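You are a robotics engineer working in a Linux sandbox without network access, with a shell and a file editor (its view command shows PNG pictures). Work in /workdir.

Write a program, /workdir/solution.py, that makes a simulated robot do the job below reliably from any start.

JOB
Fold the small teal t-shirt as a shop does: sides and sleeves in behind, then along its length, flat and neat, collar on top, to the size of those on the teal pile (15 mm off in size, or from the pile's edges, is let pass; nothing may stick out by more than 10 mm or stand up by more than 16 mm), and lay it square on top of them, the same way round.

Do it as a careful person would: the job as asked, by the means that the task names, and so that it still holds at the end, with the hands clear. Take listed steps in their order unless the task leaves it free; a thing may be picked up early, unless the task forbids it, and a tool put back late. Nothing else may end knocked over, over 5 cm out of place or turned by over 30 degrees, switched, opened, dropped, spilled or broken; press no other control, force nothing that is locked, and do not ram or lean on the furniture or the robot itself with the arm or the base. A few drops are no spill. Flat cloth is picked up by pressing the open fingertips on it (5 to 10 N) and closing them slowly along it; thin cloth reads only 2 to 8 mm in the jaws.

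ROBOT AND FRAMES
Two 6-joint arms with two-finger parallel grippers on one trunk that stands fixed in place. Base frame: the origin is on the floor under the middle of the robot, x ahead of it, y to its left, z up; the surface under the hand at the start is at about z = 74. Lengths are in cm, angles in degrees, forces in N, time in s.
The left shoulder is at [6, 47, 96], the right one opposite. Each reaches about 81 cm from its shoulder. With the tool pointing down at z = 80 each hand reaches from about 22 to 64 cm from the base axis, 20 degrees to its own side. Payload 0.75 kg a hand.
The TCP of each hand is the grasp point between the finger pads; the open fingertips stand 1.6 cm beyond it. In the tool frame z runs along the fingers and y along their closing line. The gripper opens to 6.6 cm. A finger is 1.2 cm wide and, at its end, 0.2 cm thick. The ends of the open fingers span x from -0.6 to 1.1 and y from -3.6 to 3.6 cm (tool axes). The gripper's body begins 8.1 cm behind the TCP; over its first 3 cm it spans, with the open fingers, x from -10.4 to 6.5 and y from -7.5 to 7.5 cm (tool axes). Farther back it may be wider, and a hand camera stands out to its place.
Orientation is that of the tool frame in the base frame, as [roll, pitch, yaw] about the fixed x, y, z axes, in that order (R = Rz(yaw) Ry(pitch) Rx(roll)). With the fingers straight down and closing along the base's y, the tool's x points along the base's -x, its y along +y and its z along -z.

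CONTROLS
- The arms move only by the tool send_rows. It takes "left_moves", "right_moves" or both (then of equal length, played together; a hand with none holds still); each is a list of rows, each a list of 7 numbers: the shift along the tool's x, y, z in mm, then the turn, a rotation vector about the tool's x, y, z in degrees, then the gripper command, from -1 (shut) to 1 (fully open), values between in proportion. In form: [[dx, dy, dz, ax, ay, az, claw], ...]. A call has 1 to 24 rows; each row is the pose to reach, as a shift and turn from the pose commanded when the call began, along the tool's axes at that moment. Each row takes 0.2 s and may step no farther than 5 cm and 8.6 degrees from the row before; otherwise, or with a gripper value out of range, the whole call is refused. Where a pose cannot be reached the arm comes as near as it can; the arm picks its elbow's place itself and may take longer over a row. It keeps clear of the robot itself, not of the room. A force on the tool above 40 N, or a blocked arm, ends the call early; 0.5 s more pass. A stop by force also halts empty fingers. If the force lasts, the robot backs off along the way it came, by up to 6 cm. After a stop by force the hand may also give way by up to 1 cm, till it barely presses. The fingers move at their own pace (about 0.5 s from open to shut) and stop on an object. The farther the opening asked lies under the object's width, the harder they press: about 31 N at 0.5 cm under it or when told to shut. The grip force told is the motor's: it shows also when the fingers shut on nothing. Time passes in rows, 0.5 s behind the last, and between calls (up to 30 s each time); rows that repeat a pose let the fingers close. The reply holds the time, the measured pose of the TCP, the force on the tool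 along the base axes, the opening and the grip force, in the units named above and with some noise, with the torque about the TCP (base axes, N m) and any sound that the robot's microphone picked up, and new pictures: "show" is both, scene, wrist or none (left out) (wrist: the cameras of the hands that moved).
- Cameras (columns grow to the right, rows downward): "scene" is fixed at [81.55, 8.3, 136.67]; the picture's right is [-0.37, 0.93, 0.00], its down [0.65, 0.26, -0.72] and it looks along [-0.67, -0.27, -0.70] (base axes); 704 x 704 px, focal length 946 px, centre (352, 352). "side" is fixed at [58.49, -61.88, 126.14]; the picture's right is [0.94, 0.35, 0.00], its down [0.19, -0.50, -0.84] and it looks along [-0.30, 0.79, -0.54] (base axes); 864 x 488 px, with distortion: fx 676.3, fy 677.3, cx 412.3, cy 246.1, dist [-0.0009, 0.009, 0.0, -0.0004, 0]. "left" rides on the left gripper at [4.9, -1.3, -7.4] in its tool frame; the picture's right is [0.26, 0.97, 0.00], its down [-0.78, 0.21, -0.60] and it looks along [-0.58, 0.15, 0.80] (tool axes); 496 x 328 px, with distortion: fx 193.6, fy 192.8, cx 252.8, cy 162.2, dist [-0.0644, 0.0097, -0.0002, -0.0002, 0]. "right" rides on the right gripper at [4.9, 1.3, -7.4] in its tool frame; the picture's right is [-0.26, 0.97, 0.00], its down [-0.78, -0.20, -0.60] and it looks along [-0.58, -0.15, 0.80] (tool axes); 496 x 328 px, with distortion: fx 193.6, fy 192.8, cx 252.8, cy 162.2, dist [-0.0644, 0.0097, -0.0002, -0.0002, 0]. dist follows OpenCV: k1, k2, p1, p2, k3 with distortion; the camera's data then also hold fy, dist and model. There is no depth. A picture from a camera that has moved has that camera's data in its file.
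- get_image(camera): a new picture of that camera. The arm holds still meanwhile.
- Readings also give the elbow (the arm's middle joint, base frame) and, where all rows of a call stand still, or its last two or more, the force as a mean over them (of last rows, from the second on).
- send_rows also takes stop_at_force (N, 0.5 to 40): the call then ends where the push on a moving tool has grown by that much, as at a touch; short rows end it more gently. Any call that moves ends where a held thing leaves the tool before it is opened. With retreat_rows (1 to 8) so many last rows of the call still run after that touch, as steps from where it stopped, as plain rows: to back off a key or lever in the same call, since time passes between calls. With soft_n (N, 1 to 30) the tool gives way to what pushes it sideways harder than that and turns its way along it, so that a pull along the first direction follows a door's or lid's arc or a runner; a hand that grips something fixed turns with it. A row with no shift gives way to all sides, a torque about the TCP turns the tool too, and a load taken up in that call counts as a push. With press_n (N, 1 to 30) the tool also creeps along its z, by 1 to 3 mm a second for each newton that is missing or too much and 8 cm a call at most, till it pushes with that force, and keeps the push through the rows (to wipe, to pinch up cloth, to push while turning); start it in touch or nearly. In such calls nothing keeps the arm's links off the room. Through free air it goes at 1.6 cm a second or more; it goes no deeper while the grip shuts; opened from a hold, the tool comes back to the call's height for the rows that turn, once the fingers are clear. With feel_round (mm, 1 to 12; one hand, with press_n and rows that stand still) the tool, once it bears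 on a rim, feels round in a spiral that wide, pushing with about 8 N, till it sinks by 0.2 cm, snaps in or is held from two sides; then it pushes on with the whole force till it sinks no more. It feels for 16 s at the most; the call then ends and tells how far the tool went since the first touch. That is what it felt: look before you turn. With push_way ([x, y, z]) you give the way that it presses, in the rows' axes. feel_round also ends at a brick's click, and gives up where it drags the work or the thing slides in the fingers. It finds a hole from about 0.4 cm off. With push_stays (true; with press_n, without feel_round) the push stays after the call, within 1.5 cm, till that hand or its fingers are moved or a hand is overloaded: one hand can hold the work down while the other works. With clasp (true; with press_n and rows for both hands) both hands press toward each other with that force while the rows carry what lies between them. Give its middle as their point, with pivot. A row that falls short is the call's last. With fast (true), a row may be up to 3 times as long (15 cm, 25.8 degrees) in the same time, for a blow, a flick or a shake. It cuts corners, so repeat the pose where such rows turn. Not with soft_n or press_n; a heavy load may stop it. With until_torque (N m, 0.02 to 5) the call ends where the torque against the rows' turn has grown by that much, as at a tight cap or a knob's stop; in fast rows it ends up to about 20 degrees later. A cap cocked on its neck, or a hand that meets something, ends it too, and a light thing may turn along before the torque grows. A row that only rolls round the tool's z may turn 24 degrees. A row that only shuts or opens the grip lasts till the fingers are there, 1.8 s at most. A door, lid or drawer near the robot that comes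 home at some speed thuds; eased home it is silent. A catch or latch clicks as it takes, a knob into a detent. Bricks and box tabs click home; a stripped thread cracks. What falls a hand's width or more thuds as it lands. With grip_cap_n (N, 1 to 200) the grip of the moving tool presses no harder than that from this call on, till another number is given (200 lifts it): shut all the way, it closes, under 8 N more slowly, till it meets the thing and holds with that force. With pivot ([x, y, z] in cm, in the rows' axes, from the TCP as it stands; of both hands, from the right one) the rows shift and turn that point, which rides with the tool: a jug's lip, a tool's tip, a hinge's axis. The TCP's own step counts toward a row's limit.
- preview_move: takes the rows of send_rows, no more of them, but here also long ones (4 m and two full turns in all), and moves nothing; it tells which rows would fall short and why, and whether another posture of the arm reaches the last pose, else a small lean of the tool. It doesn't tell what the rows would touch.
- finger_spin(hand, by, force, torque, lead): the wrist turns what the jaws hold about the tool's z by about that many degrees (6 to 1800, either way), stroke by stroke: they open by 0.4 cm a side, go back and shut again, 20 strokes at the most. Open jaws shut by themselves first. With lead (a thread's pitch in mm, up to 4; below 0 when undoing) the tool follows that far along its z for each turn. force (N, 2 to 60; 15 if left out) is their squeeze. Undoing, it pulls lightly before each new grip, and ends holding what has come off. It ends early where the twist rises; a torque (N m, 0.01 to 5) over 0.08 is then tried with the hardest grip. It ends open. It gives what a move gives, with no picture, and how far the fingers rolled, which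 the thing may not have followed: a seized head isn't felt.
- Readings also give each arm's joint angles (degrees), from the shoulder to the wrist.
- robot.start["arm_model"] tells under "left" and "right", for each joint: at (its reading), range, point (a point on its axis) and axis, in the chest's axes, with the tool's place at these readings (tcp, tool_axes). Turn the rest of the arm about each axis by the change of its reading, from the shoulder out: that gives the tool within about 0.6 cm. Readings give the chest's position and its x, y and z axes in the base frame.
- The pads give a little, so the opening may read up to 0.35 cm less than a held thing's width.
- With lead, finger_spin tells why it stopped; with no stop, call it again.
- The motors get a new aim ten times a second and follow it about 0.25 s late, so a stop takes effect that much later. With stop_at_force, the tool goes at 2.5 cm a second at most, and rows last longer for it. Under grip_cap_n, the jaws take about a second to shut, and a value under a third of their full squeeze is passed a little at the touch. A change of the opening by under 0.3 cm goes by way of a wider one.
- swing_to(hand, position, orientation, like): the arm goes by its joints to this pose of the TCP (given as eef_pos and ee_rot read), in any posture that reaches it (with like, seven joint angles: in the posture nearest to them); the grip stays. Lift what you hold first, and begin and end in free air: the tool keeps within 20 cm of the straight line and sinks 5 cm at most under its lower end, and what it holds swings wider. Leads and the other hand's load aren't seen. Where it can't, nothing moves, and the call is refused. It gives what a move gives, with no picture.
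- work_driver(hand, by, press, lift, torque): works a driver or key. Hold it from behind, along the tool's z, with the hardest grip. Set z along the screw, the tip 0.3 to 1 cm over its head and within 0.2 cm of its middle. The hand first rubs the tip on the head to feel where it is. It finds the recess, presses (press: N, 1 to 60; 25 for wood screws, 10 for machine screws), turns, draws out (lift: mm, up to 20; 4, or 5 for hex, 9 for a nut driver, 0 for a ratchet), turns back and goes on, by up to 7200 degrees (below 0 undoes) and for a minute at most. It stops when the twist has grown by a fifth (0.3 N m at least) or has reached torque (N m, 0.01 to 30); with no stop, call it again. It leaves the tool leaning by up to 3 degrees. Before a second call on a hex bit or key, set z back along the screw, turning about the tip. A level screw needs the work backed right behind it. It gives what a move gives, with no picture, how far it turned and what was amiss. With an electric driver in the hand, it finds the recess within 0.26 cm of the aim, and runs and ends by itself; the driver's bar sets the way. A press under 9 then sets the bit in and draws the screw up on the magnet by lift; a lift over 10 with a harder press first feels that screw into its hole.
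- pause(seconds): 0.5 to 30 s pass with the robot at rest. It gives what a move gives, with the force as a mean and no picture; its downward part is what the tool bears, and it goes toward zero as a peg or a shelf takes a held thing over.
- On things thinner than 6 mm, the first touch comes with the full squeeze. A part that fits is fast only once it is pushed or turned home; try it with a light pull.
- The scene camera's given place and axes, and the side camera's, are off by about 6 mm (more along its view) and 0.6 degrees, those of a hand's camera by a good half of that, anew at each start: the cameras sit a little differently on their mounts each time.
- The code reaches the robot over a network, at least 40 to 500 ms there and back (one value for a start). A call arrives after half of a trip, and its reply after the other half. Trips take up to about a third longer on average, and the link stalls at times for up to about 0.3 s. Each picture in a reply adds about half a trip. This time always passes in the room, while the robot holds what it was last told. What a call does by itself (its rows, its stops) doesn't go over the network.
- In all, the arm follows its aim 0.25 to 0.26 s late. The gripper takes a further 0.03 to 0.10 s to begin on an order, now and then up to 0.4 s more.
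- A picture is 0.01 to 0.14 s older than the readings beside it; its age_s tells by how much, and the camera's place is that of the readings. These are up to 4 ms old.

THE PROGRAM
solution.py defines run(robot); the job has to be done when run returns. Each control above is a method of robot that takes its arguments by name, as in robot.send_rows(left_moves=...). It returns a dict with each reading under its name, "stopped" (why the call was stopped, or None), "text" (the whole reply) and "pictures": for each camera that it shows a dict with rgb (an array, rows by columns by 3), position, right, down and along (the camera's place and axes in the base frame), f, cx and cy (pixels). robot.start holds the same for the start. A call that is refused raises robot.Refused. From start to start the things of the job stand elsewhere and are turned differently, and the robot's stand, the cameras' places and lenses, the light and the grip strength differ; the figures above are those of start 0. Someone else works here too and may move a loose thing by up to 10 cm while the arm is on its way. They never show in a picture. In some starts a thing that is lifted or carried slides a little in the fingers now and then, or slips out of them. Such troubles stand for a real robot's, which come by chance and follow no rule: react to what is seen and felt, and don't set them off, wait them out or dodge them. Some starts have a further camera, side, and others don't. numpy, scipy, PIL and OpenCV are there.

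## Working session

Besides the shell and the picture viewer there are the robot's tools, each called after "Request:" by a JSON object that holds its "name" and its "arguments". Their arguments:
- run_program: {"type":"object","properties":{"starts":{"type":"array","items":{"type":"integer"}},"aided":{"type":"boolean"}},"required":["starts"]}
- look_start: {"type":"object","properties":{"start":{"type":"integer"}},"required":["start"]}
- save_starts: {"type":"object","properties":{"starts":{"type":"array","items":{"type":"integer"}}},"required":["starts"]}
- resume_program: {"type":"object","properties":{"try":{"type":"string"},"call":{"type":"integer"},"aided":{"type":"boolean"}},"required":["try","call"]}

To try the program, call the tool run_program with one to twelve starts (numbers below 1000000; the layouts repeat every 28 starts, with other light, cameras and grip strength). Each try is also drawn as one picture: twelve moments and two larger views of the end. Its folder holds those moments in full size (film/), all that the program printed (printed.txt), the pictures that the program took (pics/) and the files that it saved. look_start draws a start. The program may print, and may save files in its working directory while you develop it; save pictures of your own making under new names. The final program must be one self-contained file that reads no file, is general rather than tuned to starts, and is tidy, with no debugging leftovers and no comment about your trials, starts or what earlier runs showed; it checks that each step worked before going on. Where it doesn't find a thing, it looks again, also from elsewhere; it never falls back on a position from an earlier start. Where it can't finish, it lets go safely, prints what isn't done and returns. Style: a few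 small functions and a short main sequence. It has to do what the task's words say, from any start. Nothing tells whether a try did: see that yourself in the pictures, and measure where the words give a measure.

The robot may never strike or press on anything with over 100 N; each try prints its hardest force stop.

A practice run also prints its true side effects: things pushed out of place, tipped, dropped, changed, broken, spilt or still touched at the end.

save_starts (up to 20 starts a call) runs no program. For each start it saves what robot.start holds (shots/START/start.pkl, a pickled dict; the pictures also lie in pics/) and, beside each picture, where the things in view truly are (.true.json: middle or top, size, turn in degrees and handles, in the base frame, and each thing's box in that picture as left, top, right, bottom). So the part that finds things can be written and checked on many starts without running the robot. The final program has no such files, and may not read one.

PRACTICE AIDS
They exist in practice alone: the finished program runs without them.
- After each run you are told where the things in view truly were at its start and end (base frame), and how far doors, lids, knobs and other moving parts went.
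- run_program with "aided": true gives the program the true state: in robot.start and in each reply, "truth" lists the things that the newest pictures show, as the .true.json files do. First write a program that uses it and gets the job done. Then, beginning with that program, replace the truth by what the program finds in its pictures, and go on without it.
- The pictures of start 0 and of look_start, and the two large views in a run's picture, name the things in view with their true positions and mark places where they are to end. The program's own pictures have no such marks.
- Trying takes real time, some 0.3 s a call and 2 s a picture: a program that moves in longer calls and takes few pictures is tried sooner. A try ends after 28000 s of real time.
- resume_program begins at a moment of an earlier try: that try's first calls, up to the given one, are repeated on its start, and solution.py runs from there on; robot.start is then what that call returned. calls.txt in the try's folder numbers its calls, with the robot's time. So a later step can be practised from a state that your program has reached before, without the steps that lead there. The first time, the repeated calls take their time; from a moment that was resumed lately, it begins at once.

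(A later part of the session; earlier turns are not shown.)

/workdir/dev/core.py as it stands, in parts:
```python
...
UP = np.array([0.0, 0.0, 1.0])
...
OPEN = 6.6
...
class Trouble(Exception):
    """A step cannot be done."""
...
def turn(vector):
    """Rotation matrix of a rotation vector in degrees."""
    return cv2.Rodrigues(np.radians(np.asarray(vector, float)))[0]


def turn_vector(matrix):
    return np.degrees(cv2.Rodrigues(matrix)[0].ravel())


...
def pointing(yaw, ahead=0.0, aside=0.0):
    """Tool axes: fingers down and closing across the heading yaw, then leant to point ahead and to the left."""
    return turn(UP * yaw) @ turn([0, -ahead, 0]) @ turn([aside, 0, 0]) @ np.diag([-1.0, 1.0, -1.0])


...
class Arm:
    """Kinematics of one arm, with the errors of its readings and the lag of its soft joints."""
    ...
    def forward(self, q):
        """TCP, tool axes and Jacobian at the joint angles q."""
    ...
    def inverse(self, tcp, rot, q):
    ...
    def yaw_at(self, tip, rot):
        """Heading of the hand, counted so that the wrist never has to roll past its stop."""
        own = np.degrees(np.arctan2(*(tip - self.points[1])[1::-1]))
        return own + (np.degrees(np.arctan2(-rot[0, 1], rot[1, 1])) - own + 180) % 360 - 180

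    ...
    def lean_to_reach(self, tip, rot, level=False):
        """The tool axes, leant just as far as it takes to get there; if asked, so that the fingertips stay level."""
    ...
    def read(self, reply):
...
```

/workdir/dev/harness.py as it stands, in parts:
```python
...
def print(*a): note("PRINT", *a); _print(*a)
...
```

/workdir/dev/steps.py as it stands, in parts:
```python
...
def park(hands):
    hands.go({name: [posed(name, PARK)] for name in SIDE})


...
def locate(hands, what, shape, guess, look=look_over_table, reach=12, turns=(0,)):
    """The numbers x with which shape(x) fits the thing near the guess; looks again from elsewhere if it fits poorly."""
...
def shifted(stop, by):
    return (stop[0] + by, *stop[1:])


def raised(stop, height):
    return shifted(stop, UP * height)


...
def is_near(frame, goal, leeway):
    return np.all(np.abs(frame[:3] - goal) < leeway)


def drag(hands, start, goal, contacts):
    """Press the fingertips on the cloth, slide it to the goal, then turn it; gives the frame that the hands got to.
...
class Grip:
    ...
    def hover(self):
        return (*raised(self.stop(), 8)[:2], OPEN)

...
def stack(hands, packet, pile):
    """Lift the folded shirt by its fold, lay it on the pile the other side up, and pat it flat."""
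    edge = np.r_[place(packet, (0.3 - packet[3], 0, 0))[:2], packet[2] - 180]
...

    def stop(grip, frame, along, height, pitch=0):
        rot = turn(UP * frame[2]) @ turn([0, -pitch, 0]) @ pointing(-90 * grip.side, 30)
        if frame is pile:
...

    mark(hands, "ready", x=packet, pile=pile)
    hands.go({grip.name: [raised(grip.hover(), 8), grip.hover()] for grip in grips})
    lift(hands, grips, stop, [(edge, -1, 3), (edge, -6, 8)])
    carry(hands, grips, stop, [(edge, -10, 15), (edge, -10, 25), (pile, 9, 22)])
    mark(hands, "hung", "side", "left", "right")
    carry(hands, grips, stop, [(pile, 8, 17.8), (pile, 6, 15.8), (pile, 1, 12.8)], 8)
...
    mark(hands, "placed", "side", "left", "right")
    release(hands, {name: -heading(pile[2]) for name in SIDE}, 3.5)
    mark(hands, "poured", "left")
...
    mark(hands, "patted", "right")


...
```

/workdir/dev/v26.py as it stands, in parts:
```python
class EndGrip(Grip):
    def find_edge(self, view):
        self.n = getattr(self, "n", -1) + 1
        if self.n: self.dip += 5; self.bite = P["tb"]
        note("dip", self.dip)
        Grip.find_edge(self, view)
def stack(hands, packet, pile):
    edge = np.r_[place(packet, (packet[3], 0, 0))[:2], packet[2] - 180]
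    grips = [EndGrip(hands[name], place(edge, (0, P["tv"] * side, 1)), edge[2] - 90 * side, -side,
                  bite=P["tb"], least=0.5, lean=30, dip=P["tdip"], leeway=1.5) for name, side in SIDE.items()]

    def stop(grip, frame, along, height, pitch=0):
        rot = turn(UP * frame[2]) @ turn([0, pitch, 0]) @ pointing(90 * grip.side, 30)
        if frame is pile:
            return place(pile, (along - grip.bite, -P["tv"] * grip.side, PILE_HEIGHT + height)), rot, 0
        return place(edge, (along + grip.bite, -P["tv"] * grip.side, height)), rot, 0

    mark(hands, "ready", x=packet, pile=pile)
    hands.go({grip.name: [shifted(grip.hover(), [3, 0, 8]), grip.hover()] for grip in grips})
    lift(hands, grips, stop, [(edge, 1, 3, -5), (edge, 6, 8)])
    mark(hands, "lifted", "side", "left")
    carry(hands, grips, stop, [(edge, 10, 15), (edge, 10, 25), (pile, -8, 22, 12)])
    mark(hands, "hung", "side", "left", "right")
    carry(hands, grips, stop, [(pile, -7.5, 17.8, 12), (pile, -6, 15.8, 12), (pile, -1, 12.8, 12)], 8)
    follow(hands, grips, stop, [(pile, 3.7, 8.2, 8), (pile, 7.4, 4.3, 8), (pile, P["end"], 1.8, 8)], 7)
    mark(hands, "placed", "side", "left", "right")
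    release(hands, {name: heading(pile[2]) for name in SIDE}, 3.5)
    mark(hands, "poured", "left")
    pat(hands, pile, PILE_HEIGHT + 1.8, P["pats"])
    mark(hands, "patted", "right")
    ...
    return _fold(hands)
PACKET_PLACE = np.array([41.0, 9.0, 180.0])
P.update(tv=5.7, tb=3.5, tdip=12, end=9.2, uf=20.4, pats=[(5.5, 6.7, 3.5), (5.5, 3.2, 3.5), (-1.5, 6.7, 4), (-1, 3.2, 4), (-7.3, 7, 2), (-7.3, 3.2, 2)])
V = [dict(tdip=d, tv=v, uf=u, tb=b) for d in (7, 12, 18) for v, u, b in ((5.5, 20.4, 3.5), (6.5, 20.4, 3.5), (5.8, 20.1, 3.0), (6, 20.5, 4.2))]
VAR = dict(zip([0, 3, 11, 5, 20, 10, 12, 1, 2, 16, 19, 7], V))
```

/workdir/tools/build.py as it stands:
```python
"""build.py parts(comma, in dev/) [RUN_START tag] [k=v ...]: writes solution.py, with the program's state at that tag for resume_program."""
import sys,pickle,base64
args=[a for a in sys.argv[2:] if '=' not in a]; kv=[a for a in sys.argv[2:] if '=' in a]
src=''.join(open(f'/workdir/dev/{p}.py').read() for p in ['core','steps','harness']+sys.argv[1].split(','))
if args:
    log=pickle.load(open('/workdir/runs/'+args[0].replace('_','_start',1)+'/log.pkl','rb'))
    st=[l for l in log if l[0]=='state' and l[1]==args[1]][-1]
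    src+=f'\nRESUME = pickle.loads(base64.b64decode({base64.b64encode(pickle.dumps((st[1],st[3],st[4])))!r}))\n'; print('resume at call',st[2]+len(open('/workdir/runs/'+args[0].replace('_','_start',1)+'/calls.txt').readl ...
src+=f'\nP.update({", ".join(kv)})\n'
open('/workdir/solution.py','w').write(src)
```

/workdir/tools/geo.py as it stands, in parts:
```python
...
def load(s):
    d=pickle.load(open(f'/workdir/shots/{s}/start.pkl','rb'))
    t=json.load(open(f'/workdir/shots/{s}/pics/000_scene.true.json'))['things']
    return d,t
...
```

```bash
cd /workdir && python3 - <<'EOF'
import sys,numpy as np
sys.path[:0]=['dev','tools']
import core as C
from geo import load
np.set_printoptions(precision=0,suppress=True,linewidth=200)
st,t=load(0); A={n:C.Arm(n,st) for n in C.SIDE}; print(A['left'].limits.T)
def ik(a,tip,rot):
    rot=a.lean_to_reach(tip,rot,True); tcp=tip-rot@C.TIP
    p0,r0,_=a.forward(a.zero); spin=C.UP*(a.yaw_at(tcp,rot)-a.yaw_at(p0,r0)); tilt=C.turn_vector(r0.T@C.turn(-spin)@rot); q=a.zero
    for t in np.linspace(0,1,20)[1:]: q=a.inverse(p0+t*(tcp-p0),C.turn(t*spin)@r0@C.turn(t*tilt),q)
    return q
for x in (32,38,42):
  for lean in (20,30):
    print(x,lean,*[ik(A['left'],np.array([x,16,74.]),C.turn([0,-d,0])@C.pointing(-90,lean)) for d in (7,15,25)],'|',*[ik(A['right'],np.array([x,4,74.]),C.turn([0,-d,0])@C.pointing(90,60-lean)) for d in (7,15,25)])
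EOF
```

```text
[[-175. -104.    2. -175. -105. -175.]
 [ 175.   70.  178.  175.  126.  175.]]
32 20 [ 45.  26. 124.  41.  14. -85.] [ 49.  25. 128.  53.   3. -96.] [  54.   26.  132. -143.   12.  101.] | [  57.   44.   96.   82.   16. -112.] [  60.   43.   99.  113.    9. -146.] [  63.   43.  102. -180.   11.  144.]
32 30 [  41.   27.  129.   93.   18. -140.] [ 44.  26. 133. -49. -16.   1.] [  49.   27.  137. -188.   23.  141.] | [ 60.  44.  89.  29.  19. -58.] [ 62.  43.  93.  10.  11. -41.] [ 66.  43.  97. -69.   8.  36.]
38 20 [ 39.  31. 114.  33.  21. -82.] [ 42.  30. 119.  35.   9. -85.] [  46.   29.  124. -151.    5.  102.] | [ 51.  48.  86.  65.  21. -98.] [  53.   47.   90.   80.   13. -117.] [ 56.  47.  94. -38.  -8.  -3.]
38 30 [  35.   31.  118.   71.   22. -123.] [  37.   30.  123.  100.   16. -153.] [  40.   30.  128. -208.   18.  154.] | [ 54.  49.  79.  28.  26. -61.] [ 56.  47.  84.  18.  17. -54.] [ 59.  47.  89. -27.   8. -12.]
42 20 [ 35.  35. 106.  30.  25. -81.] [ 38.  33. 111.  30.  14. -83.] [ 41.  32. 117.  10.  -1. -64.] | [ 48.  52.  77.  56.  26. -91.] [  50.   50.   82.   65.   17. -104.] [  52.   49.   87.  105.    8. -149.]
42 30 [  31.   35.  110.   60.   25. -114.] [  33.   33.  115.   81.   17. -137.] [ 36.  33. 121. -47. -15. -12.] | [ 50.  53.  70.  27.  32. -62.] [ 52.  51.  76.  20.  22. -58.] [ 55.  50.  82.  -5.  10. -37.]
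```

```bash
cd /workdir && python3 - <<'EOF'
def rep(a,b):
    global s
    assert s.count(a)==1,(a,s.count(a)); s=s.replace(a,b)
s=open('dev/v26.py').read()
rep('lean=30, dip','lean=30 - 10 * side, dip')
rep('pointing(90 * grip.side, 30)','pointing(90 * grip.side, 30 if frame is pile else 30 + 10 * grip.side)')
rep('[(edge, 1, 3, -5), (edge, 6, 8)]','[(edge, 0, 3, -5), (edge, 2, 8)]')
rep('[(edge, 10, 15), (edge, 10, 25), (pile, -8, 22, 12)]','[(edge, 2, 15), (edge, -2, 25), (pile, -8, 22, 12)]')
rep('shifted(grip.hover(), [3, 0, 8])','raised(grip.hover(), 8)')
rep('''PACKET_PLACE = np.array([41.0, 9.0, 180.0])
''','''PACKET_PLACE = np.array([54.5, 9.0, 180.0])
def turn_packet(hands, packet):
    for _ in range(6):
        if is_near(packet, PACKET_PLACE, (2, 2, 7)):
            return packet
        rest = PACKET_PLACE[2] - packet[2]
        goal = PACKET_PLACE if abs(rest) < 25 else np.r_[38, 11, packet[2] + np.clip(rest, -110, 110)]
        park(hands)
        reached = drag(hands, packet, goal, {"left": (UP * 1.5, pointing(-50 - packet[2]), OPEN)})
        packet = locate(hands, "folded shirt", packet_outline, np.r_[reached, packet[3:]])
    raise Trouble("the folded shirt does not slide round")
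''')
rep('if self.n: self.dip += 5;','if self.n: self.dip = min(21, self.dip + 4);')
rep('(7, 12, 18)','(8, 13, 18)')
open('dev/v26.py','w').write(s)
EOF
python3 tools/build.py v26; timeout 550 python3 tools/dry.py 0 11 5 20 19 16 | cut -c1-250; grep -h "pressed\|pinched" runs/024_start70[037]/notes.txt | awk '$6>280' | cut -c1-190
```

```text
0 t 482 l margin [99  0 34 78 14 40] q5 18 [279 7s] patup t 450.2 l [ q2 [0 0s] {'off': 1.4, 'cfold r margin [98  0 34 77 14 33] q5 20 [243 6s] dip 16 q2 [183 5s] fit pile t 305.0 
11 t 471 l margin [99  0 34 78 14 40] q5 19 [216 6s] dip 16 q2 [0 0s] {'off': 1.4, 'cfold r margin [98  0 28 76 14 10] q5 20 [241 6s] dip 16 q2 [249 6s] lifted t 401.4 l 
5 t 476 l margin [99  0 34 78 14 40] q5 19 [277 7s] patup t 444.6 l [ q2 [0 0s] {'off': 1.4, 'cfold r margin [98  0 34 77 14 36] q5 20 [131 5s] laid3 t 194.6 l [ q2 [174 6s] ov pile t 287.0 l
20 t 475 l margin [100   0  34  77  14  40] q5 12 [217 6s] dip 21 q2 [0 0s] {'off': 1.4, 'cfold r margin [98  0 28 76 14 14] q5 15 [242 6s] dip 21 q2 [250 6s] lifted t 405.2 l 
19 t 494 l margin [100   0  34  77  14  40] q5 11 [227 6s] dip 21 q2 [0 0s] {'off': 1.4, 'cfold r margin [98  0 28 76 14 10] q5 14 [252 6s] dip 21 q2 [260 6s] lifted t 425.2 l 
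16 t 476 l margin [100   0  34  77  14  40] q5 11 [217 6s] dip 21 q2 [0 0s] {'off': 1.4, 'cfold r margin [98  0 33 77 14 33] q5 15 [242 6s] dip 21 q2 [174 5s] ov pile t 288.6 l
[197 2233s] pressed left t 329.6 l [45.98, 16.81, 74.98] err [-0.03, -0.06, -0.62] gap 4.83 Fz 10.0 r [44.61, 4.76, 82.39] err [-0.13, 0.16, 0.39] gap 6.59 Fz 3.4
[199 2326s] pinched left t 333.8 l [43.81, 17.0, 74.99] err [-2.19, 0.13, -0.61] gap 0.67 Fz 8.5 r [44.59, 4.71, 82.3] err [-0.15, 0.12, 0.3] gap 6.59 Fz 2.8
[204 2455s] pressed right t 338.7 l [43.79, 17.01, 75.01] err [-2.21, 0.13, -0.59] gap 0.67 Fz 7.5 r [45.03, 4.84, 74.87] err [0.28, 0.25, -0.73] gap 4.83 Fz 7.9
[206 2573s] pinched right t 342.9 l [43.74, 17.02, 74.99] err [-2.26, 0.15, -0.61] gap 0.67 Fz 8.5 r [43.49, 5.19, 74.98] err [-1.25, 0.59, -0.62] gap 0.61 Fz 7.4
[195 2377s] pressed left t 326.2 l [46.55, 16.39, 74.93] err [-0.1, 0.01, -0.67] gap 4.83 Fz 8.0 r [45.17, 4.22, 82.19] err [-0.07, 0.1, 0.19] gap 6.54 Fz 2.2
[197 2496s] pinched left t 330.4 l [44.76, 16.66, 74.98] err [-1.88, 0.28, -0.62] gap 0.8 Fz 7.9 r [45.14, 4.2, 82.09] err [-0.11, 0.07, 0.09] gap 6.54 Fz 3.5
[202 2652s] pressed right t 335.4 l [44.71, 16.68, 74.99] err [-1.94, 0.3, -0.61] gap 0.8 Fz 8.2 r [45.4, 4.4, 74.97] err [0.16, 0.28, -0.63] gap 4.79 Fz 9.1
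[204 2828s] pinched right t 339.5 l [44.63, 16.66, 74.97] err [-2.01, 0.28, -0.63] gap 0.8 Fz 8.8 r [43.82, 4.58, 75.06] err [-1.43, 0.46, -0.54] gap 0.76 Fz 7.1
[192 2266s] pressed left t 309.7 l [45.73, 17.03, 74.88] err [0.09, 0.01, -0.72] gap 4.77 Fz 10.6 r [45.0, 4.8, 82.17] err [-0.19, 0.12, 0.17] gap 6.58 Fz 2.6
[194 2358s] pinched left t 313.6 l [43.85, 17.19, 74.98] err [-1.79, 0.18, -0.62] gap 0.64 Fz 8.3 r [44.97, 4.77, 82.09] err [-0.22, 0.09, 0.09] gap 6.58 Fz 3.1
[199 2473s] pressed right t 318.1 l [43.81, 17.2, 75.0] err [-1.83, 0.19, -0.6] gap 0.64 Fz 8.1 r [45.36, 4.92, 74.94] err [0.17, 0.24, -0.66] gap 4.8 Fz 8.5
[201 2581s] pinched right t 322.2 l [43.76, 17.21, 74.98] err [-1.88, 0.2, -0.62] gap 0.64 Fz 8.9 r [43.88, 5.02, 75.04] err [-1.31, 0.34, -0.56] gap 0.6 Fz 7.4
```

```bash
cd /workdir && ls runs | tail -3 && cat dev/v26.py && wc -l dev/core.py dev/steps.py
```

```text
025_start1017
025_start1018
025_start1019
class EndGrip(Grip):
    def find_edge(self, view):
        self.n = getattr(self, "n", -1) + 1
        if self.n: self.dip = min(21, self.dip + 4); self.bite = P["tb"]
        note("dip", self.dip)
        Grip.find_edge(self, view)
def stack(hands, packet, pile):
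    edge = np.r_[place(packet, (packet[3], 0, 0))[:2], packet[2] - 180]
    grips = [EndGrip(hands[name], place(edge, (0, P["tv"] * side, 1)), edge[2] - 90 * side, -side,
                  bite=P["tb"], least=0.5, lean=30 - 10 * side, dip=P["tdip"], leeway=1.5) for name, side in SIDE.items()]

    def stop(grip, frame, along, height, pitch=0):
        rot = turn(UP * frame[2]) @ turn([0, pitch, 0]) @ pointing(90 * grip.side, 30 if frame is pile else 30 + 10 * grip.side)
        if frame is pile:
            return place(pile, (along - grip.bite, -P["tv"] * grip.side, PILE_HEIGHT + height)), rot, 0
        return place(edge, (along + grip.bite, -P["tv"] * grip.side, height)), rot, 0

    mark(hands, "ready", x=packet, pile=pile)
    hands.go({grip.name: [raised(grip.hover(), 8), grip.hover()] for grip in grips})
    lift(hands, grips, stop, [(edge, 0, 3, -5), (edge, 2, 8)])
    mark(hands, "lifted", "side", "left")
    carry(hands, grips, stop, [(edge, 2, 15), (edge, -2, 25), (pile, -8, 22, 12)])
    mark(hands, "hung", "side", "left", "right")
    carry(hands, grips, stop, [(pile, -7.5, 17.8, 12), (pile, -6, 15.8, 12), (pile, -1, 12.8, 12)], 8)
    follow(hands, grips, stop, [(pile, 3.7, 8.2, 8), (pile, 7.4, 4.3, 8), (pile, P["end"], 1.8, 8)], 7)
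    mark(hands, "placed", "side", "left", "right")
    release(hands, {name: heading(pile[2]) for name in SIDE}, 3.5)
    mark(hands, "poured", "left")
    pat(hands, pile, PILE_HEIGHT + 1.8, P["pats"])
    mark(hands, "patted", "right")
def put_on_pile(hands, packet):
    home = find_pile(hands)
    pile = move_pile(hands, home, shared_place(home), pile_outline, (2.2, 2.2, 10))
    persist(hands, stack, fetch_packet, packet, pile)
    inspect_stack(hands, pile)
_fold = fold_shirt
def fold_shirt(hands):
    globals()["CROSS_CREASE"] = P["uf"]
    return _fold(hands)
PACKET_PLACE = np.array([54.5, 9.0, 180.0])
def turn_packet(hands, packet):
    for _ in range(6):
        if is_near(packet, PACKET_PLACE, (2, 2, 7)):
            return packet
        rest = PACKET_PLACE[2] - packet[2]
        goal = PACKET_PLACE if abs(rest) < 25 else np.r_[38, 11, packet[2] + np.clip(rest, -110, 110)]
        park(hands)
        reached = drag(hands, packet, goal, {"left": (UP * 1.5, pointing(-50 - packet[2]), OPEN)})
        packet = locate(hands, "folded shirt", packet_outline, np.r_[reached, packet[3:]])
    raise Trouble("the folded shirt does not slide round")
P.update(tv=5.7, tb=3.5, tdip=12, end=9.2, uf=20.4, pats=[(5.5, 6.7, 3.5), (5.5, 3.2, 3.5), (-1.5, 6.7, 4), (-1, 3.2, 4), (-7.3, 7, 2), (-7.3, 3.2, 2)])
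V = [dict(tdip=d, tv=v, uf=u, tb=b) for d in (8, 13, 18) for v, u, b in ((5.5, 20.4, 3.5), (6.5, 20.4, 3.5), (5.8, 20.1, 3.0), (6, 20.5, 4.2))]
VAR = dict(zip([0, 3, 11, 5, 20, 10, 12, 1, 2, 16, 19, 7], V))
  423 dev/core.py
  557 dev/steps.py
  980 total
```

```bash
cd /workdir && cat dev/steps.py
```

```text
# ---------------------------------------------------------------- finding things

# Where the left hand looks from (x, y, z, yaw, lean ahead, lean aside); the right hand mirrors it.
SURVEY = [(36, 12, 106, 0, -10, 0), (33, 2, 96, 75, 0, 0), (52, 4, 92, 50, 0, -25), (48, 13, 86, 10, -5, 0),
          (38, 24, 94, -45, 25, 0), (29, 8, 87, -70, 0, 0), (42, 4, 94, -160, 0, 0), (44, 10, 100, -90, 0, 0)]
OVERVIEWS = [[(35, 11, 98, 75, -10, 0), (53, 11, 95, 75, -12, 0)],
             [(45, 14, 102, 20, -10, 0), (30, 14, 100, 20, -5, 0)]]
PARK = (38, 32, 100, -30, 0, 0)
NEAREST, NEAREST_CAMERA = 27.3, 20.1  # at a smaller x, a hand or its camera meets the robot's body


def posed(name, spec):
    x, y, z, yaw, ahead, aside = spec
    return np.array([x, SIDE[name] * y, z], float), pointing(SIDE[name] * yaw, ahead, SIDE[name] * aside), OPEN


def park(hands):
    hands.go({name: [posed(name, PARK)] for name in SIDE})


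def shirt_outline(x):
    """x: the frame at the middle of the hem, then for each folded side, right first, its width at hem and shoulder."""
    left, right = (np.array([(0, fold[0], 0.6), (41.75 - 0.416 * fold[1], fold[1], 0.5)] + HALF_SHIRT[7:]
                            if len(fold) else HALF_SHIRT) for fold in (x[5:7], x[3:5]))
    return place(x, np.vstack([left, right[::-1] * [1, -1, 1]]))


def packet_outline(x):
    """x: the frame at the middle of the folded shirt, half its length, and half its width at fold and collar."""
    return place(x, mirrored([(-x[3], x[4], 1), (x[3], x[5], 0.8)]))


def pile_outline(x):
    return place(x, mirrored(HALF_PILE))


def stacked_outline(x):
    """x: as for packet_outline, of the shirt on the pile."""
    return place(x, mirrored([(-x[3], x[4], 7), (x[3] - 2.1, x[5], 7.7), (x[3] - 1.2, 6.4, 7.7), (x[3], 5, 7.3),
                              (x[3] - 1.3, 2.2, 7.3)]))


def survey(hands):
    """Find the flat shirt, and learn from its outline how far the arms are off their readings."""
    for _ in range(3):
        park(hands)
        views = []
        for name in SIDE:
            for spec in SURVEY + [PARK]:
                hands.move({name: [posed(name, spec)] * 2})
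                views.append(hands.look(name))
        frame = search(views, shirt_outline, np.array([25.0, 0, 0]), 30, range(-180, 180, 4))
        frame, misses = calibrate(hands, views, frame)
        note("survey", frame, np.array(misses), hands["left"].error, hands["right"].error)
        if np.percentile(misses, 80, method="lower") < 1:
            return frame
        for arm in hands.arms.values():
            arm.error = 0 * arm.error
    raise Trouble("no flat teal shirt was found")


def look_over_table(hands, _, attempt):
    views = []
    for spec in OVERVIEWS[attempt]:
        hands.move({name: [posed(name, spec)] * 2 for name in SIDE})
        views += [hands.look(name) for name in SIDE]
    return views


def look_over_pile(hands, frame, attempt):
    views = []
    for ahead, aside, yaw in ((6, 0, -70), (0, -6, -10), (0, 6, 20), (-6, 0, 90)):
        rot = pointing(yaw + 30 * attempt, -12)
        camera = np.array([max(frame[0] + ahead, NEAREST), frame[1] + aside, TABLE + 30 + 2 * attempt])
        hands.move({"right": [(camera + rot @ (TIP - CAMERA["right"]), rot, OPEN)] * 2})
        views.append(hands.look("right"))
    return views


def locate(hands, what, shape, guess, look=look_over_table, reach=12, turns=(0,)):
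    """The numbers x with which shape(x) fits the thing near the guess; looks again from elsewhere if it fits poorly."""
    x = guess = np.array(guess, float)
    views, spread = [], np.r_[5, 5, 10, np.full(len(x) - 3, 2.5)]
    mark(hands, "ov " + tagged(what, x))
    for attempt, least in enumerate((0.8, 0.55)):
        views += look(hands, x, attempt)
        starts = [search(views, shape, guess, reach + 8 * attempt, range(angle - 21, angle + 22, 3)) for angle in turns]
        fits = [fit_outline(views, shape, start, spread) for start in starts]
        x, share = max(fits, key=lambda fit: fit[1])
        note("fit", tagged(what, x), x, np.array([f[1] for f in fits]), "guess", guess[:3], "start", starts[0][:3])
        if share > least:
            mark(hands, "fit " + tagged(what, x), outline=shape(x), x=x)
            return x
    raise Trouble(f"the {what} is not to be seen in its proper shape")


# ---------------------------------------------------------------- handling

def shifted(stop, by):
    return (stop[0] + by, *stop[1:])


def raised(stop, height):
    return shifted(stop, UP * height)


def heading(yaw):
    return turn(UP * yaw)[:, 0]


def is_near(frame, goal, leeway):
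    return np.all(np.abs(frame[:3] - goal) < leeway)


def drag(hands, start, goal, contacts):
    """Press the fingertips on the cloth, slide it to the goal, then turn it; gives the frame that the hands got to.

    A contact is a stop in the cloth's frame.
    """
    def stop(name, frame):
        spot, rot, opening = contacts[name]
        tip = place(frame, spot)
        return tip, hands[name].lean_to_reach(tip - 2 * UP, turn(UP * frame[2]) @ rot, level=True), opening

    ways = {name: [stop(name, frame) for frame in (start, np.r_[goal[:2], start[2]], goal)] for name in contacts}
    hands.go({name: [raised(way[0], height) for height in (10, 4, 0.8)] for name, way in ways.items()})
    hands.move({name: [(*hands[name].tip(), way[0][2])] * 6 for name, way in ways.items()}, press_n=3)
    hands.move({name: [(np.r_[tip[:2], hands[name].tip()[0][2]], rot, opening) for tip, rot, opening in way[1:]]
                for name, way in ways.items()}, speed=5, press_n=3)
    mark(hands, "dragged")
    left = hands["left"]
    yaw = start[2] + left.yaw_at(*left.tip()) - left.yaw_at(*ways["left"][0][:2])
    reached = np.r_[place((*left.tip()[0][:2], yaw), -np.array(contacts["left"][0]))[:2], yaw]
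    hands.go({name: [(hands[name].tip()[0] + (0, aside * SIDE[name], height), hands[name].tip()[1], way[0][2])
                     for aside, height in ((0, 2), (0, 6), (9, 13))] for name, way in ways.items()})
    return reached


def pat(hands, frame, height, spots, goal=None):
    """Press the cloth flat with both hands, drawing it toward the goal if there is one.

    A spot is (along the cloth, to either side of its middle, opening).
    """
    downward = {"press_n": 3, "push_way": (-UP @ pointing(0, 42)).tolist()}
    for along, across, opening in spots:
        points = {name: (along, side * across, height) for name, side in SIDE.items()}
        stops = {name: (place(frame, points[name]), pointing(frame[2] - 90 * side, 42), opening)
                 for name, side in SIDE.items()}
        hands.go({name: [raised(stop, 4), stop] for name, stop in stops.items()}, 12)
        hands.move({name: [(*hands[name].tip(), opening)] * 7 for name in SIDE}, **downward)
        mark(hands, "pat")
        if goal is not None:
            pull = {name: 1.3 * (place(goal, points[name]) - stops[name][0]) for name in SIDE}  # the arms give way
            hands.move({name: [shifted((*hands[name].tip(), opening), pull[name])] * 2 for name in SIDE}, 3, **downward)
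            stops = {name: shifted(stops[name], pull[name]) for name in SIDE}
        hands.go({name: [raised(stop, 4)] for name, stop in stops.items()}, 10)
        mark(hands, "patup", "left")


class Grip:
    """A pinch at the cloth's edge: one fingertip stands bite inside it, the other comes over the table from outside.

    The hand has the heading yaw; outside is to its left if side is 1, and to its right if it is -1.
    It leans ahead by lean, and dips its outer finger by dip. With all layers in the jaws, they read more than least.
    The hand follows the edge only as far as it lies more than leeway from where it is expected.
    """

    def __init__(self, arm, edge, yaw, side, bite, least=0.12, lean=0.0, dip=2.5, leeway=0.0):
        self.arm, self.name, self.edge, self.side = arm, arm.name, edge, side
        self.bite, self.least, self.dip, self.leeway = bite, least, dip, leeway
        self.rot, self.ahead, self.out = pointing(yaw, lean), heading(yaw), heading(yaw + 90 * side)

    def spot(self):
        """Where the inner fingertip stands."""
        return np.r_[(self.edge - self.out * self.bite)[:2], TABLE]

    def stop(self):
        span = self.bite + 1.3
        away = (self.edge - self.arm.points[1]) * [1, 1, 0]
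        tip = self.spot() + self.out * span / 2 - 0.25 * away / np.linalg.norm(away)
        rot = self.rot
        for spot in (tip - UP, self.spot()):
            rot = self.arm.lean_to_reach(spot, rot, level=True)
        return tip, turn(-self.ahead * self.side * self.dip) @ rot, span

    def hover(self):
        return (*raised(self.stop(), 8)[:2], OPEN)

    def keep_off_body(self, way):
        """Move the pinch this way along the edge till the hand's camera clears the robot's body."""
        for _ in range(3):
            tip, rot, _ = raised(self.stop(), 1)
            tcp, rot, _ = self.arm.forward(self.arm.joints_for(tip, self.arm.lean_to_reach(tip, rot), self.arm.q))
            self.edge = self.edge + way * max(0, NEAREST_CAMERA - (tcp + rot @ CAMERA[self.name])[0])

    def find_edge(self, view):
        steps = np.arange(-3.5, 3.5, 0.05)
        lines = self.edge + steps[:, None, None] * self.out + np.linspace(-0.4, 0.4, 5)[:, None] * self.ahead
        shift = steps[np.cumsum(view.cloth(lines).sum(1)).argmax()]
        note("edge shift", shift)
        if abs(shift) > 3:
            raise Moved("the shirt does not stay where it was seen")
        self.edge = self.edge + (shift - np.clip(shift, -self.leeway, self.leeway)) * self.out

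    def closing_shift(self):
        """How the hand moves as it shuts, so that the outer fingertip stays on the table and does the travelling."""
        return -self.arm.gap * (0.65 * self.out + 0.5 * np.sin(np.radians(self.dip)) * UP)

    def holds(self):
        return 0.07 < self.arm.gap < 1.8


def pinch(hands, grip):
    """Gather the cloth against the inner fingertip; bite deeper if the fingers get too little of it."""
    name, arm = grip.name, grip.arm
    for attempt in range(4):
        if arm.tip()[0][2] < TABLE + 3:
            hands.move({name: [(*raised(arm.tip(), 1), 0)] * 2})
            release(hands, {name: grip.out})
        hands.go({name: [grip.hover()] * 2})
        mark(hands, "hover " + name)
        grip.find_edge(hands.look(name))
        hands.go({name: [raised(grip.stop(), height) for height in (5, 3, grip.edge[2] - TABLE + 0.6)]}, 10)
        hands.press(name, 4, [arm.opening] * 6)
        mark(hands, "pressed " + name, name)
        for _ in range(3):
            steps = list(np.linspace(arm.gap, 0, int(arm.gap / 0.32) + 1)[1:]) + [0, 0]
            if not hands.press(name, 4, steps, grip.closing_shift()):
                break
        mark(hands, "pinched " + name, name)
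        if grip.holds() and (arm.gap >= grip.least or attempt > 1):
            return
        grip.bite += 0.4
    raise Trouble(f"the {name} hand gets no hold of the cloth")


def follow(hands, grips, stop, points, speed=10):
    """Take the hands through stop(grip, *point) for all points, going on after a halt; tells if they still hold."""
    for _ in range(4):
        ways = {grip.name: [stop(grip, *point) for point in points] for grip in grips}
        halted = hands.move(ways, speed)
        held = all(grip.holds() for grip in grips)
        if not halted or not held:
            return held
        nearest = np.argmin([np.linalg.norm(tip - grips[0].arm.tip()[0]) for tip, _, _ in ways[grips[0].name]])
        points = points[min(nearest + 1, len(points) - 1):]
    raise Trouble(f"the hands keep being halted ({halted})")


def lift(hands, grips, stop, points):
    """Pinch and raise the cloth; if a hand loses it, lay it back and take hold again."""
    for _ in range(3):
        for grip in grips:
            if not grip.holds():
                pinch(hands, grip)
        if follow(hands, grips, stop, points):
            return
        hands.move({grip.name: [(grip.spot() + UP * (0.8 if grip.holds() else 5), grip.stop()[1], 0)]
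                    for grip in grips}, 10)
        for grip in grips:
            grip.bite += 0 if grip.holds() else 0.4
    raise Trouble("the cloth keeps slipping from the fingers")


def carry(hands, grips, stop, points, speed=10):
    if not follow(hands, grips, stop, points, speed):
        raise Trouble("the cloth slipped from the fingers")


def release(hands, outs, opening=2.6):
    """Open the fingers and brush the pinched edge out flat, each hand in its direction."""
    hands.go({name: [(hands[name].goal[0] + out * far + UP * high, hands[name].goal[1], opening)
                     for far, high in ((0.2, 0.1), (0.9, 0.3), (2.9, 1.1), (3, 6))] for name, out in outs.items()}, 7)


def let_go(hands):
    """Lower what the hands hold, open them and take them clear."""
    ways = {}
    for name, arm in hands.arms.items():
        tip, rot = arm.tip()
        if arm.opening == 0:
            tip[2] = min(tip[2], TABLE + PILE_HEIGHT + 4)
        ways[name] = [(tip, rot, arm.opening)] + [(tip + UP * height, rot, 4) for height in (0, 0, 1, 8)]
    with suppress(Trouble):
        hands.move(ways, 8)
        park(hands)


# ---------------------------------------------------------------- folding

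WORK_PLACE = np.array([26.9, 0.6, 0.0])  # frame of the shirt at which both hands reach its hem and its sleeves
PACKET_PLACE = np.array([38.0, 11.0, 180.0])
HEM_CREASE, SLEEVE_CREASE = 9.1, 9.55  # the line about which a side swings, from the middle of the shirt
CROSS_CREASE = 20.65  # the line about which the hem swings, from the hem
HALF_WIDTH = 8.6
STRIP_PATS = [(11.5, 7, 5), (3.5, 6.8, 4)]


def slide_shirt(hands, shirt):
    """Draw the shirt to the work place by its leading edge, so that it stays smooth: sideways, then lengthways."""
    for attempt in range(6):
        if is_near(shirt, WORK_PLACE, np.array([1.0, 1.6, 3.0]) * (1 + 0.12 * attempt)):
            return shirt
        goal = WORK_PLACE + [0.6, 0, 0]  # pressing fingertips give way a little toward the robot
        way, flat = goal[:2] - shirt[:2], len(shirt) == 3
        if flat and abs(way[1]) < 5:
            along = 22 + 10 * way[0] / max(4, np.linalg.norm(way))
            contacts = {name: ((along, 13 * side, 0.1), pointing(-40 * side), 4) for name, side in SIDE.items()}
        else:
            side = 1 if way[1] > 0 else -1
            far, near = ("left", "right")[::side]
            contacts = {far: ((31, side * (14 if flat else 5), 0.1), pointing(-60 * side), 4),
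                        near: ((10, side * (10 if flat else 3), 0.1), pointing(80 * side), 4)}
            if flat and abs(way[0]) > 0.6 * abs(way[1]):
                goal = np.r_[shirt[0], goal[1:]]
        shirt = locate(hands, "shirt", shirt_outline, np.r_[drag(hands, shirt, goal, contacts), shirt[3:]])
    raise Trouble("the shirt does not slide to where both hands reach it")


def check_sizes(found, wanted):
    if np.abs(found[3:] - wanted).max() > 3:
        raise Trouble("a fold has not come to lie where it should")
    return found


def fold_side(hands, shirt, side):
    """Fold one side in, with one hand at its cuff and the other at the corner of the hem.

    The hem goes in farther than the sleeve, as it spreads again when the shirt is turned over.
    """
    far, near = ("left", "right")[::side]
    yaw, inward = shirt[2], heading(shirt[2] - 90 * side)
    cuff = Grip(hands[far], place(shirt, (27.5, 22.7 * side, 0.3)), yaw + 32 * side, side, bite=1.6)
    hem = Grip(hands[near], place(shirt, (1.9, 15.15 * side, 0.3)), yaw + 30 * side, side, bite=1.75, dip=4.5)

    def stop(grip, share, up):
        crease = place(shirt, (0, side * (HEM_CREASE if grip is hem else SLEEVE_CREASE), 0))
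        reach = (crease - grip.spot()) @ inward
        tip = grip.spot() + inward * 2 * share * reach + UP * (0.3 + up * reach)
        if grip is hem:
            tilt = turn([22 * side * share, 0, 0]) @ turn(UP * -33 * side * share)
            return tip + UP * 0.7 * share, tilt @ grip.stop()[1], 0
        return tip + UP * (1.7 + 0.4 * side) * share, pointing(yaw + 32 * side * (1 - 2 * share)), 0

    hands.go({far: [raised(cuff.hover(), 6)], near: [(np.array([33, -10 * side, 92]), *hem.hover()[1:])]})
    hem.keep_off_body(heading(yaw))
    note("from hem", (hem.edge - place(shirt, (0, 0, 0))) @ heading(yaw))
    hands.go({far: [cuff.hover()], near: [hem.hover()]})
    lift(hands, [cuff, hem], stop, [(0.1, 0.35), (0.3, 0.65), (0.5, 0.76)])
    follow(hands, [cuff, hem], stop, [(0.725, 0.42), (0.9, 0.08), (1, 0)])
    mark(hands, "laid", "left", "right")
    release(hands, {far: heading(yaw - 125 * side), near: inward})
    hands.go({name: [(hands[name].goal[0] + [0, 20 * own, 8], pointing(0), OPEN)] for name, own in SIDE.items()})
    return check_sizes(locate(hands, "shirt", shirt_outline, np.r_[shirt, HALF_WIDTH, HALF_WIDTH]), HALF_WIDTH)


def fold_length(hands, strip):
    """Flatten the side folds, then lay the hem on the collar, holding it by both corners."""
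    yaw, ahead = strip[2], heading(strip[2])
    widths = {"right": strip[3:5], "left": strip[5:7]}
    grips = [Grip(hands[name], place(strip, (0, side * (widths[name][0] - 1.1), 0.4)), yaw - 120 * side, -side,
                  bite=1.8, least=0.17, lean=38, dip=3) for name, side in SIDE.items()]
    hem_middle, shoulder_middle = (widths["left"] - widths["right"]) / 2
    skew = heading(yaw + 90) * (shoulder_middle - hem_middle + 0.1)

    def stop(grip, share, up):
        reach = (place(strip, (CROSS_CREASE, 0, 0)) - grip.spot()) @ ahead
        tip = grip.spot() + share * (2 * reach * ahead + skew + UP * 2.2) + UP * up * reach
        return tip, turn(UP * -60 * grip.side * share) @ grip.stop()[1], 0

    beside = {name: [posed(name, (50, 18, 92, -40, 10, 0))] for name in SIDE}
    hands.go(beside)
    pat(hands, strip, 1.2, STRIP_PATS)
    hands.go({grip.name: [(grip.hover()[0] + [4, 6 * SIDE[grip.name], 2], *grip.hover()[1:]), grip.hover()]
              for grip in grips})
    lift(hands, grips, stop, [(0.05, 0.2), (0.25, 0.55), (0.5, 0.85)])
    follow(hands, grips, stop, [(0.65, 0.8), (0.825, 0.45), (0.94, 0.17), (1, 0)])
    mark(hands, "laid3", "left", "right")
    release(hands, {name: heading(yaw + 30 * side) for name, side in SIDE.items()})
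    hands.go(beside)
    middle, size = place(strip, (30, shoulder_middle, 0)), [9.8, HALF_WIDTH, HALF_WIDTH]
    return check_sizes(locate(hands, "folded shirt", packet_outline, [*middle[:2], yaw, *size]), size)


def turn_packet(hands, packet):
    """Slide the folded shirt round till its fold lies ahead, so that turning it over brings the collar ahead."""
    for _ in range(5):
        if is_near(packet, PACKET_PLACE, (2, 2, 7)):
            return packet
        goal = np.r_[PACKET_PLACE[:2], packet[2] + np.clip(PACKET_PLACE[2] - packet[2], -110, 110)]
        park(hands)
        reached = drag(hands, packet, goal, {"left": (UP * 1.5, pointing(-50 - packet[2]), OPEN)})
        packet = locate(hands, "folded shirt", packet_outline, np.r_[reached, packet[3:]])
    raise Trouble("the folded shirt does not slide round")


# ---------------------------------------------------------------- stacking

HALF_SPAN = 6  # the hands hold the fold this far to either side of its middle
TOP_PATS = [(-7.3, 7, 2), (-7.3, 3.2, 2), (-1.5, 6.7, 4), (5, 6.7, 3.5), (5, 3.2, 3.5), (-1, 3.2, 4)]
HOME_LEEWAY = (3.5, 2.5, 20)


def find_pile(hands):
    """Search the table to the right of the work place for the pile, turned any way."""
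    park(hands)
    return locate(hands, "pile", pile_outline, [38, -43, 0], look_over_pile, 22, range(-135, 181, 45))


def travel(pile, goal):
    """How far the pile goes toward its collar and to its left, and how far it turns, on an arc to the goal."""
    return turn(-UP * (pile[2] + goal[2]) / 2) @ (goal[:3] - pile[:3])


def shared_place(pile):
    """The frame within reach of both hands to which the pile is shoved most easily."""
    places = [np.array([x, -17.0, yaw]) for x in range(35, 43) for yaw in range(-8, 21, 2)]
    return min(places, key=lambda goal: abs(travel(pile, goal)[0]) + 0.3 * abs(goal[0] - 38) + 0.05 * abs(goal[2] - 8))


def shove(hands, pile, goal):
    """Push the lowest shirt of the pile from its side along an arc, allowing for the fingers' slip along that side."""
    arm = hands["right"]
    forward, leftward, angle = travel(pile, goal)
    side, slip = -np.sign(leftward), np.clip(0.5 * forward, -3, 3)
    along = np.clip((53 * np.radians(angle) + 9 * side * forward) / leftward - slip / 2, -3.5, 3)
    along = max(along, NEAREST - place(pile, (0, 12 * side, 0))[0])
    way = []
    for t in np.linspace(-3 / abs(leftward), 1, 7):
        chord = turn(UP * angle * (t - 1) / 2) @ (goal - pile[:3]) * np.sinc(t * angle / 360) / np.sinc(angle / 360)
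        frame = pile[:3] + t * np.r_[chord[:2], angle]
        tip = place(frame, (along + t * slip, 9 * side, 1))
        way.append((tip, arm.lean_to_reach(tip, pointing(frame[2] - 90 * side, 40), level=True), OPEN))
    if not hands.move({"right": [raised(way[0], height) for height in (15, 3, 1, 0)]}):
        hands.move({"right": way[1:]}, 6)
    mark(hands, "shoved", "side")
    note("along", along, "goal", goal)
    tip, rot = arm.tip()
    hands.go({"right": [(tip + 2 * heading(goal[2] + 90 * side) + UP * height, rot, OPEN) for height in (1, 15)]})


def move_pile(hands, pile, goal, shape, leeway):
    """Shove the pile till it is near the goal; a miss along its length takes a stroke aside and one back."""
    for _ in range(4):
        if is_near(pile, goal, leeway):
            return pile
        forward, leftward, _ = travel(pile, goal)
        aside = np.r_[place(goal, (0, 12 * np.sign(-30 - goal[1]), 0))[:2], goal[2]]
        aim = goal if abs(leftward) > max(2, 2 * abs(forward)) else aside
        shove(hands, pile, aim)
        pile = locate(hands, "pile", shape, np.r_[aim, pile[3:]], look_over_pile)
    raise Trouble("the pile does not slide")


def stack(hands, packet, pile):
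    """Lift the folded shirt by its fold, lay it on the pile the other side up, and pat it flat."""
    edge = np.r_[place(packet, (0.3 - packet[3], 0, 0))[:2], packet[2] - 180]
    grips = [Grip(hands[name], place(edge, (0, HALF_SPAN * side, 1)), edge[2] - 90 * side, side,
                  bite=3.5, least=0.42, lean=30, dip=4, leeway=1) for name, side in SIDE.items()]

    def stop(grip, frame, along, height, pitch=0):
        rot = turn(UP * frame[2]) @ turn([0, -pitch, 0]) @ pointing(-90 * grip.side, 30)
        if frame is pile:
            return place(pile, (along + grip.bite, HALF_SPAN * grip.side, PILE_HEIGHT + height)), rot, 0
        return place(edge, (along - grip.bite, HALF_SPAN * grip.side, height)), rot, 0

    mark(hands, "ready", x=packet, pile=pile)
    hands.go({grip.name: [raised(grip.hover(), 8), grip.hover()] for grip in grips})
    lift(hands, grips, stop, [(edge, -1, 3), (edge, -6, 8)])
    carry(hands, grips, stop, [(edge, -10, 15), (edge, -10, 25), (pile, 9, 22)])
    mark(hands, "hung", "side", "left", "right")
    carry(hands, grips, stop, [(pile, 8, 17.8), (pile, 6, 15.8), (pile, 1, 12.8)], 8)
    follow(hands, grips, stop, [(pile, -4, 8.2, 8), (pile, -8, 4.3, 8), (pile, -9.85, 1.8, 8)], 7)
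    mark(hands, "placed", "side", "left", "right")
    release(hands, {name: -heading(pile[2]) for name in SIDE}, 3.5)
    mark(hands, "poured", "left")
    pat(hands, pile, PILE_HEIGHT + 1.8, TOP_PATS)
    mark(hands, "patted", "right")


def inspect_stack(hands, pile):
    """How the shirt lies on the pile, and how far its worst corner is from where it belongs."""
    park(hands)
    top = locate(hands, "shirt on the pile", stacked_outline, np.r_[pile, 10, 8, 9], look_over_pile)
    return top, np.linalg.norm(stacked_outline(top) - stacked_outline(np.r_[pile, top[3:]]), axis=1).max()


def square_up(hands, pile):
    """If the shirt lies askew or off the pile's edges, draw it into place by its shoulders; gives its sizes."""
    top, off = inspect_stack(hands, pile)
    for leeway in (1.5, 1.8):
        note("off", off)
        if off > leeway:
            pat(hands, top, PILE_HEIGHT + 1.8, [(4, 5, 4)], goal=pile)
            top, off = inspect_stack(hands, pile)
    length, width = 2 * top[3], top[4] + top[5]
    if off > 2 or abs(length - 19.9) > 1.5 or abs(width - 18) > 1.5:
        print(f"Not done: matching the pile; the shirt is {length:.1f} by {width:.1f} cm, a corner {off:.1f} cm off.")
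    return top[3:]


# ---------------------------------------------------------------- the job

def fetch_shirt(hands, shirt):
    return slide_shirt(hands, locate(hands, "shirt", shirt_outline, shirt))


def fetch_packet(hands, packet):
    return turn_packet(hands, locate(hands, "folded shirt", packet_outline, packet))


def persist(hands, step, fetch, cloth, *more):
    """Do the step; if the cloth turns out to have been moved, fetch it back and begin the step again."""
    for _ in range(2):
        try:
            return step(hands, cloth, *more)
        except Moved:
            let_go(hands)
            cloth = fetch(hands, cloth)
    return step(hands, cloth, *more)


def fold_shirt(hands):
    shirt = slide_shirt(hands, survey(hands))
    for side in (-1, 1):
        shirt = persist(hands, fold_side, fetch_shirt, shirt, side)
    return turn_packet(hands, persist(hands, fold_length, fetch_shirt, shirt))


def put_on_pile(hands, packet):
    """Only one hand reaches the pile, so it is slid to where both do, and back afterwards."""
    home = find_pile(hands)
    pile = move_pile(hands, home, shared_place(home), pile_outline, (2.2, 2.2, 10))
    try:
        persist(hands, stack, fetch_packet, packet, pile)
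        sizes = square_up(hands, pile)
    except Trouble:
        let_go(hands)
        move_pile(hands, pile, home, pile_outline, HOME_LEEWAY)
        raise
    move_pile(hands, np.r_[pile, sizes], home, stacked_outline, HOME_LEEWAY)


def run(robot):
    hands = Hands(robot)
    left_to_do = "folding the shirt and laying it on the pile"
    try:
        packet = fold_shirt(hands)
        left_to_do = "laying the shirt on the pile, with the pile in its place"
        put_on_pile(hands, packet)
        park(hands)
        mark(hands, "done", "side", "scene")
    except (Trouble, robot.Refused) as trouble:
        print(f"Not done: {left_to_do}; {trouble}.")
        let_go(hands)
```

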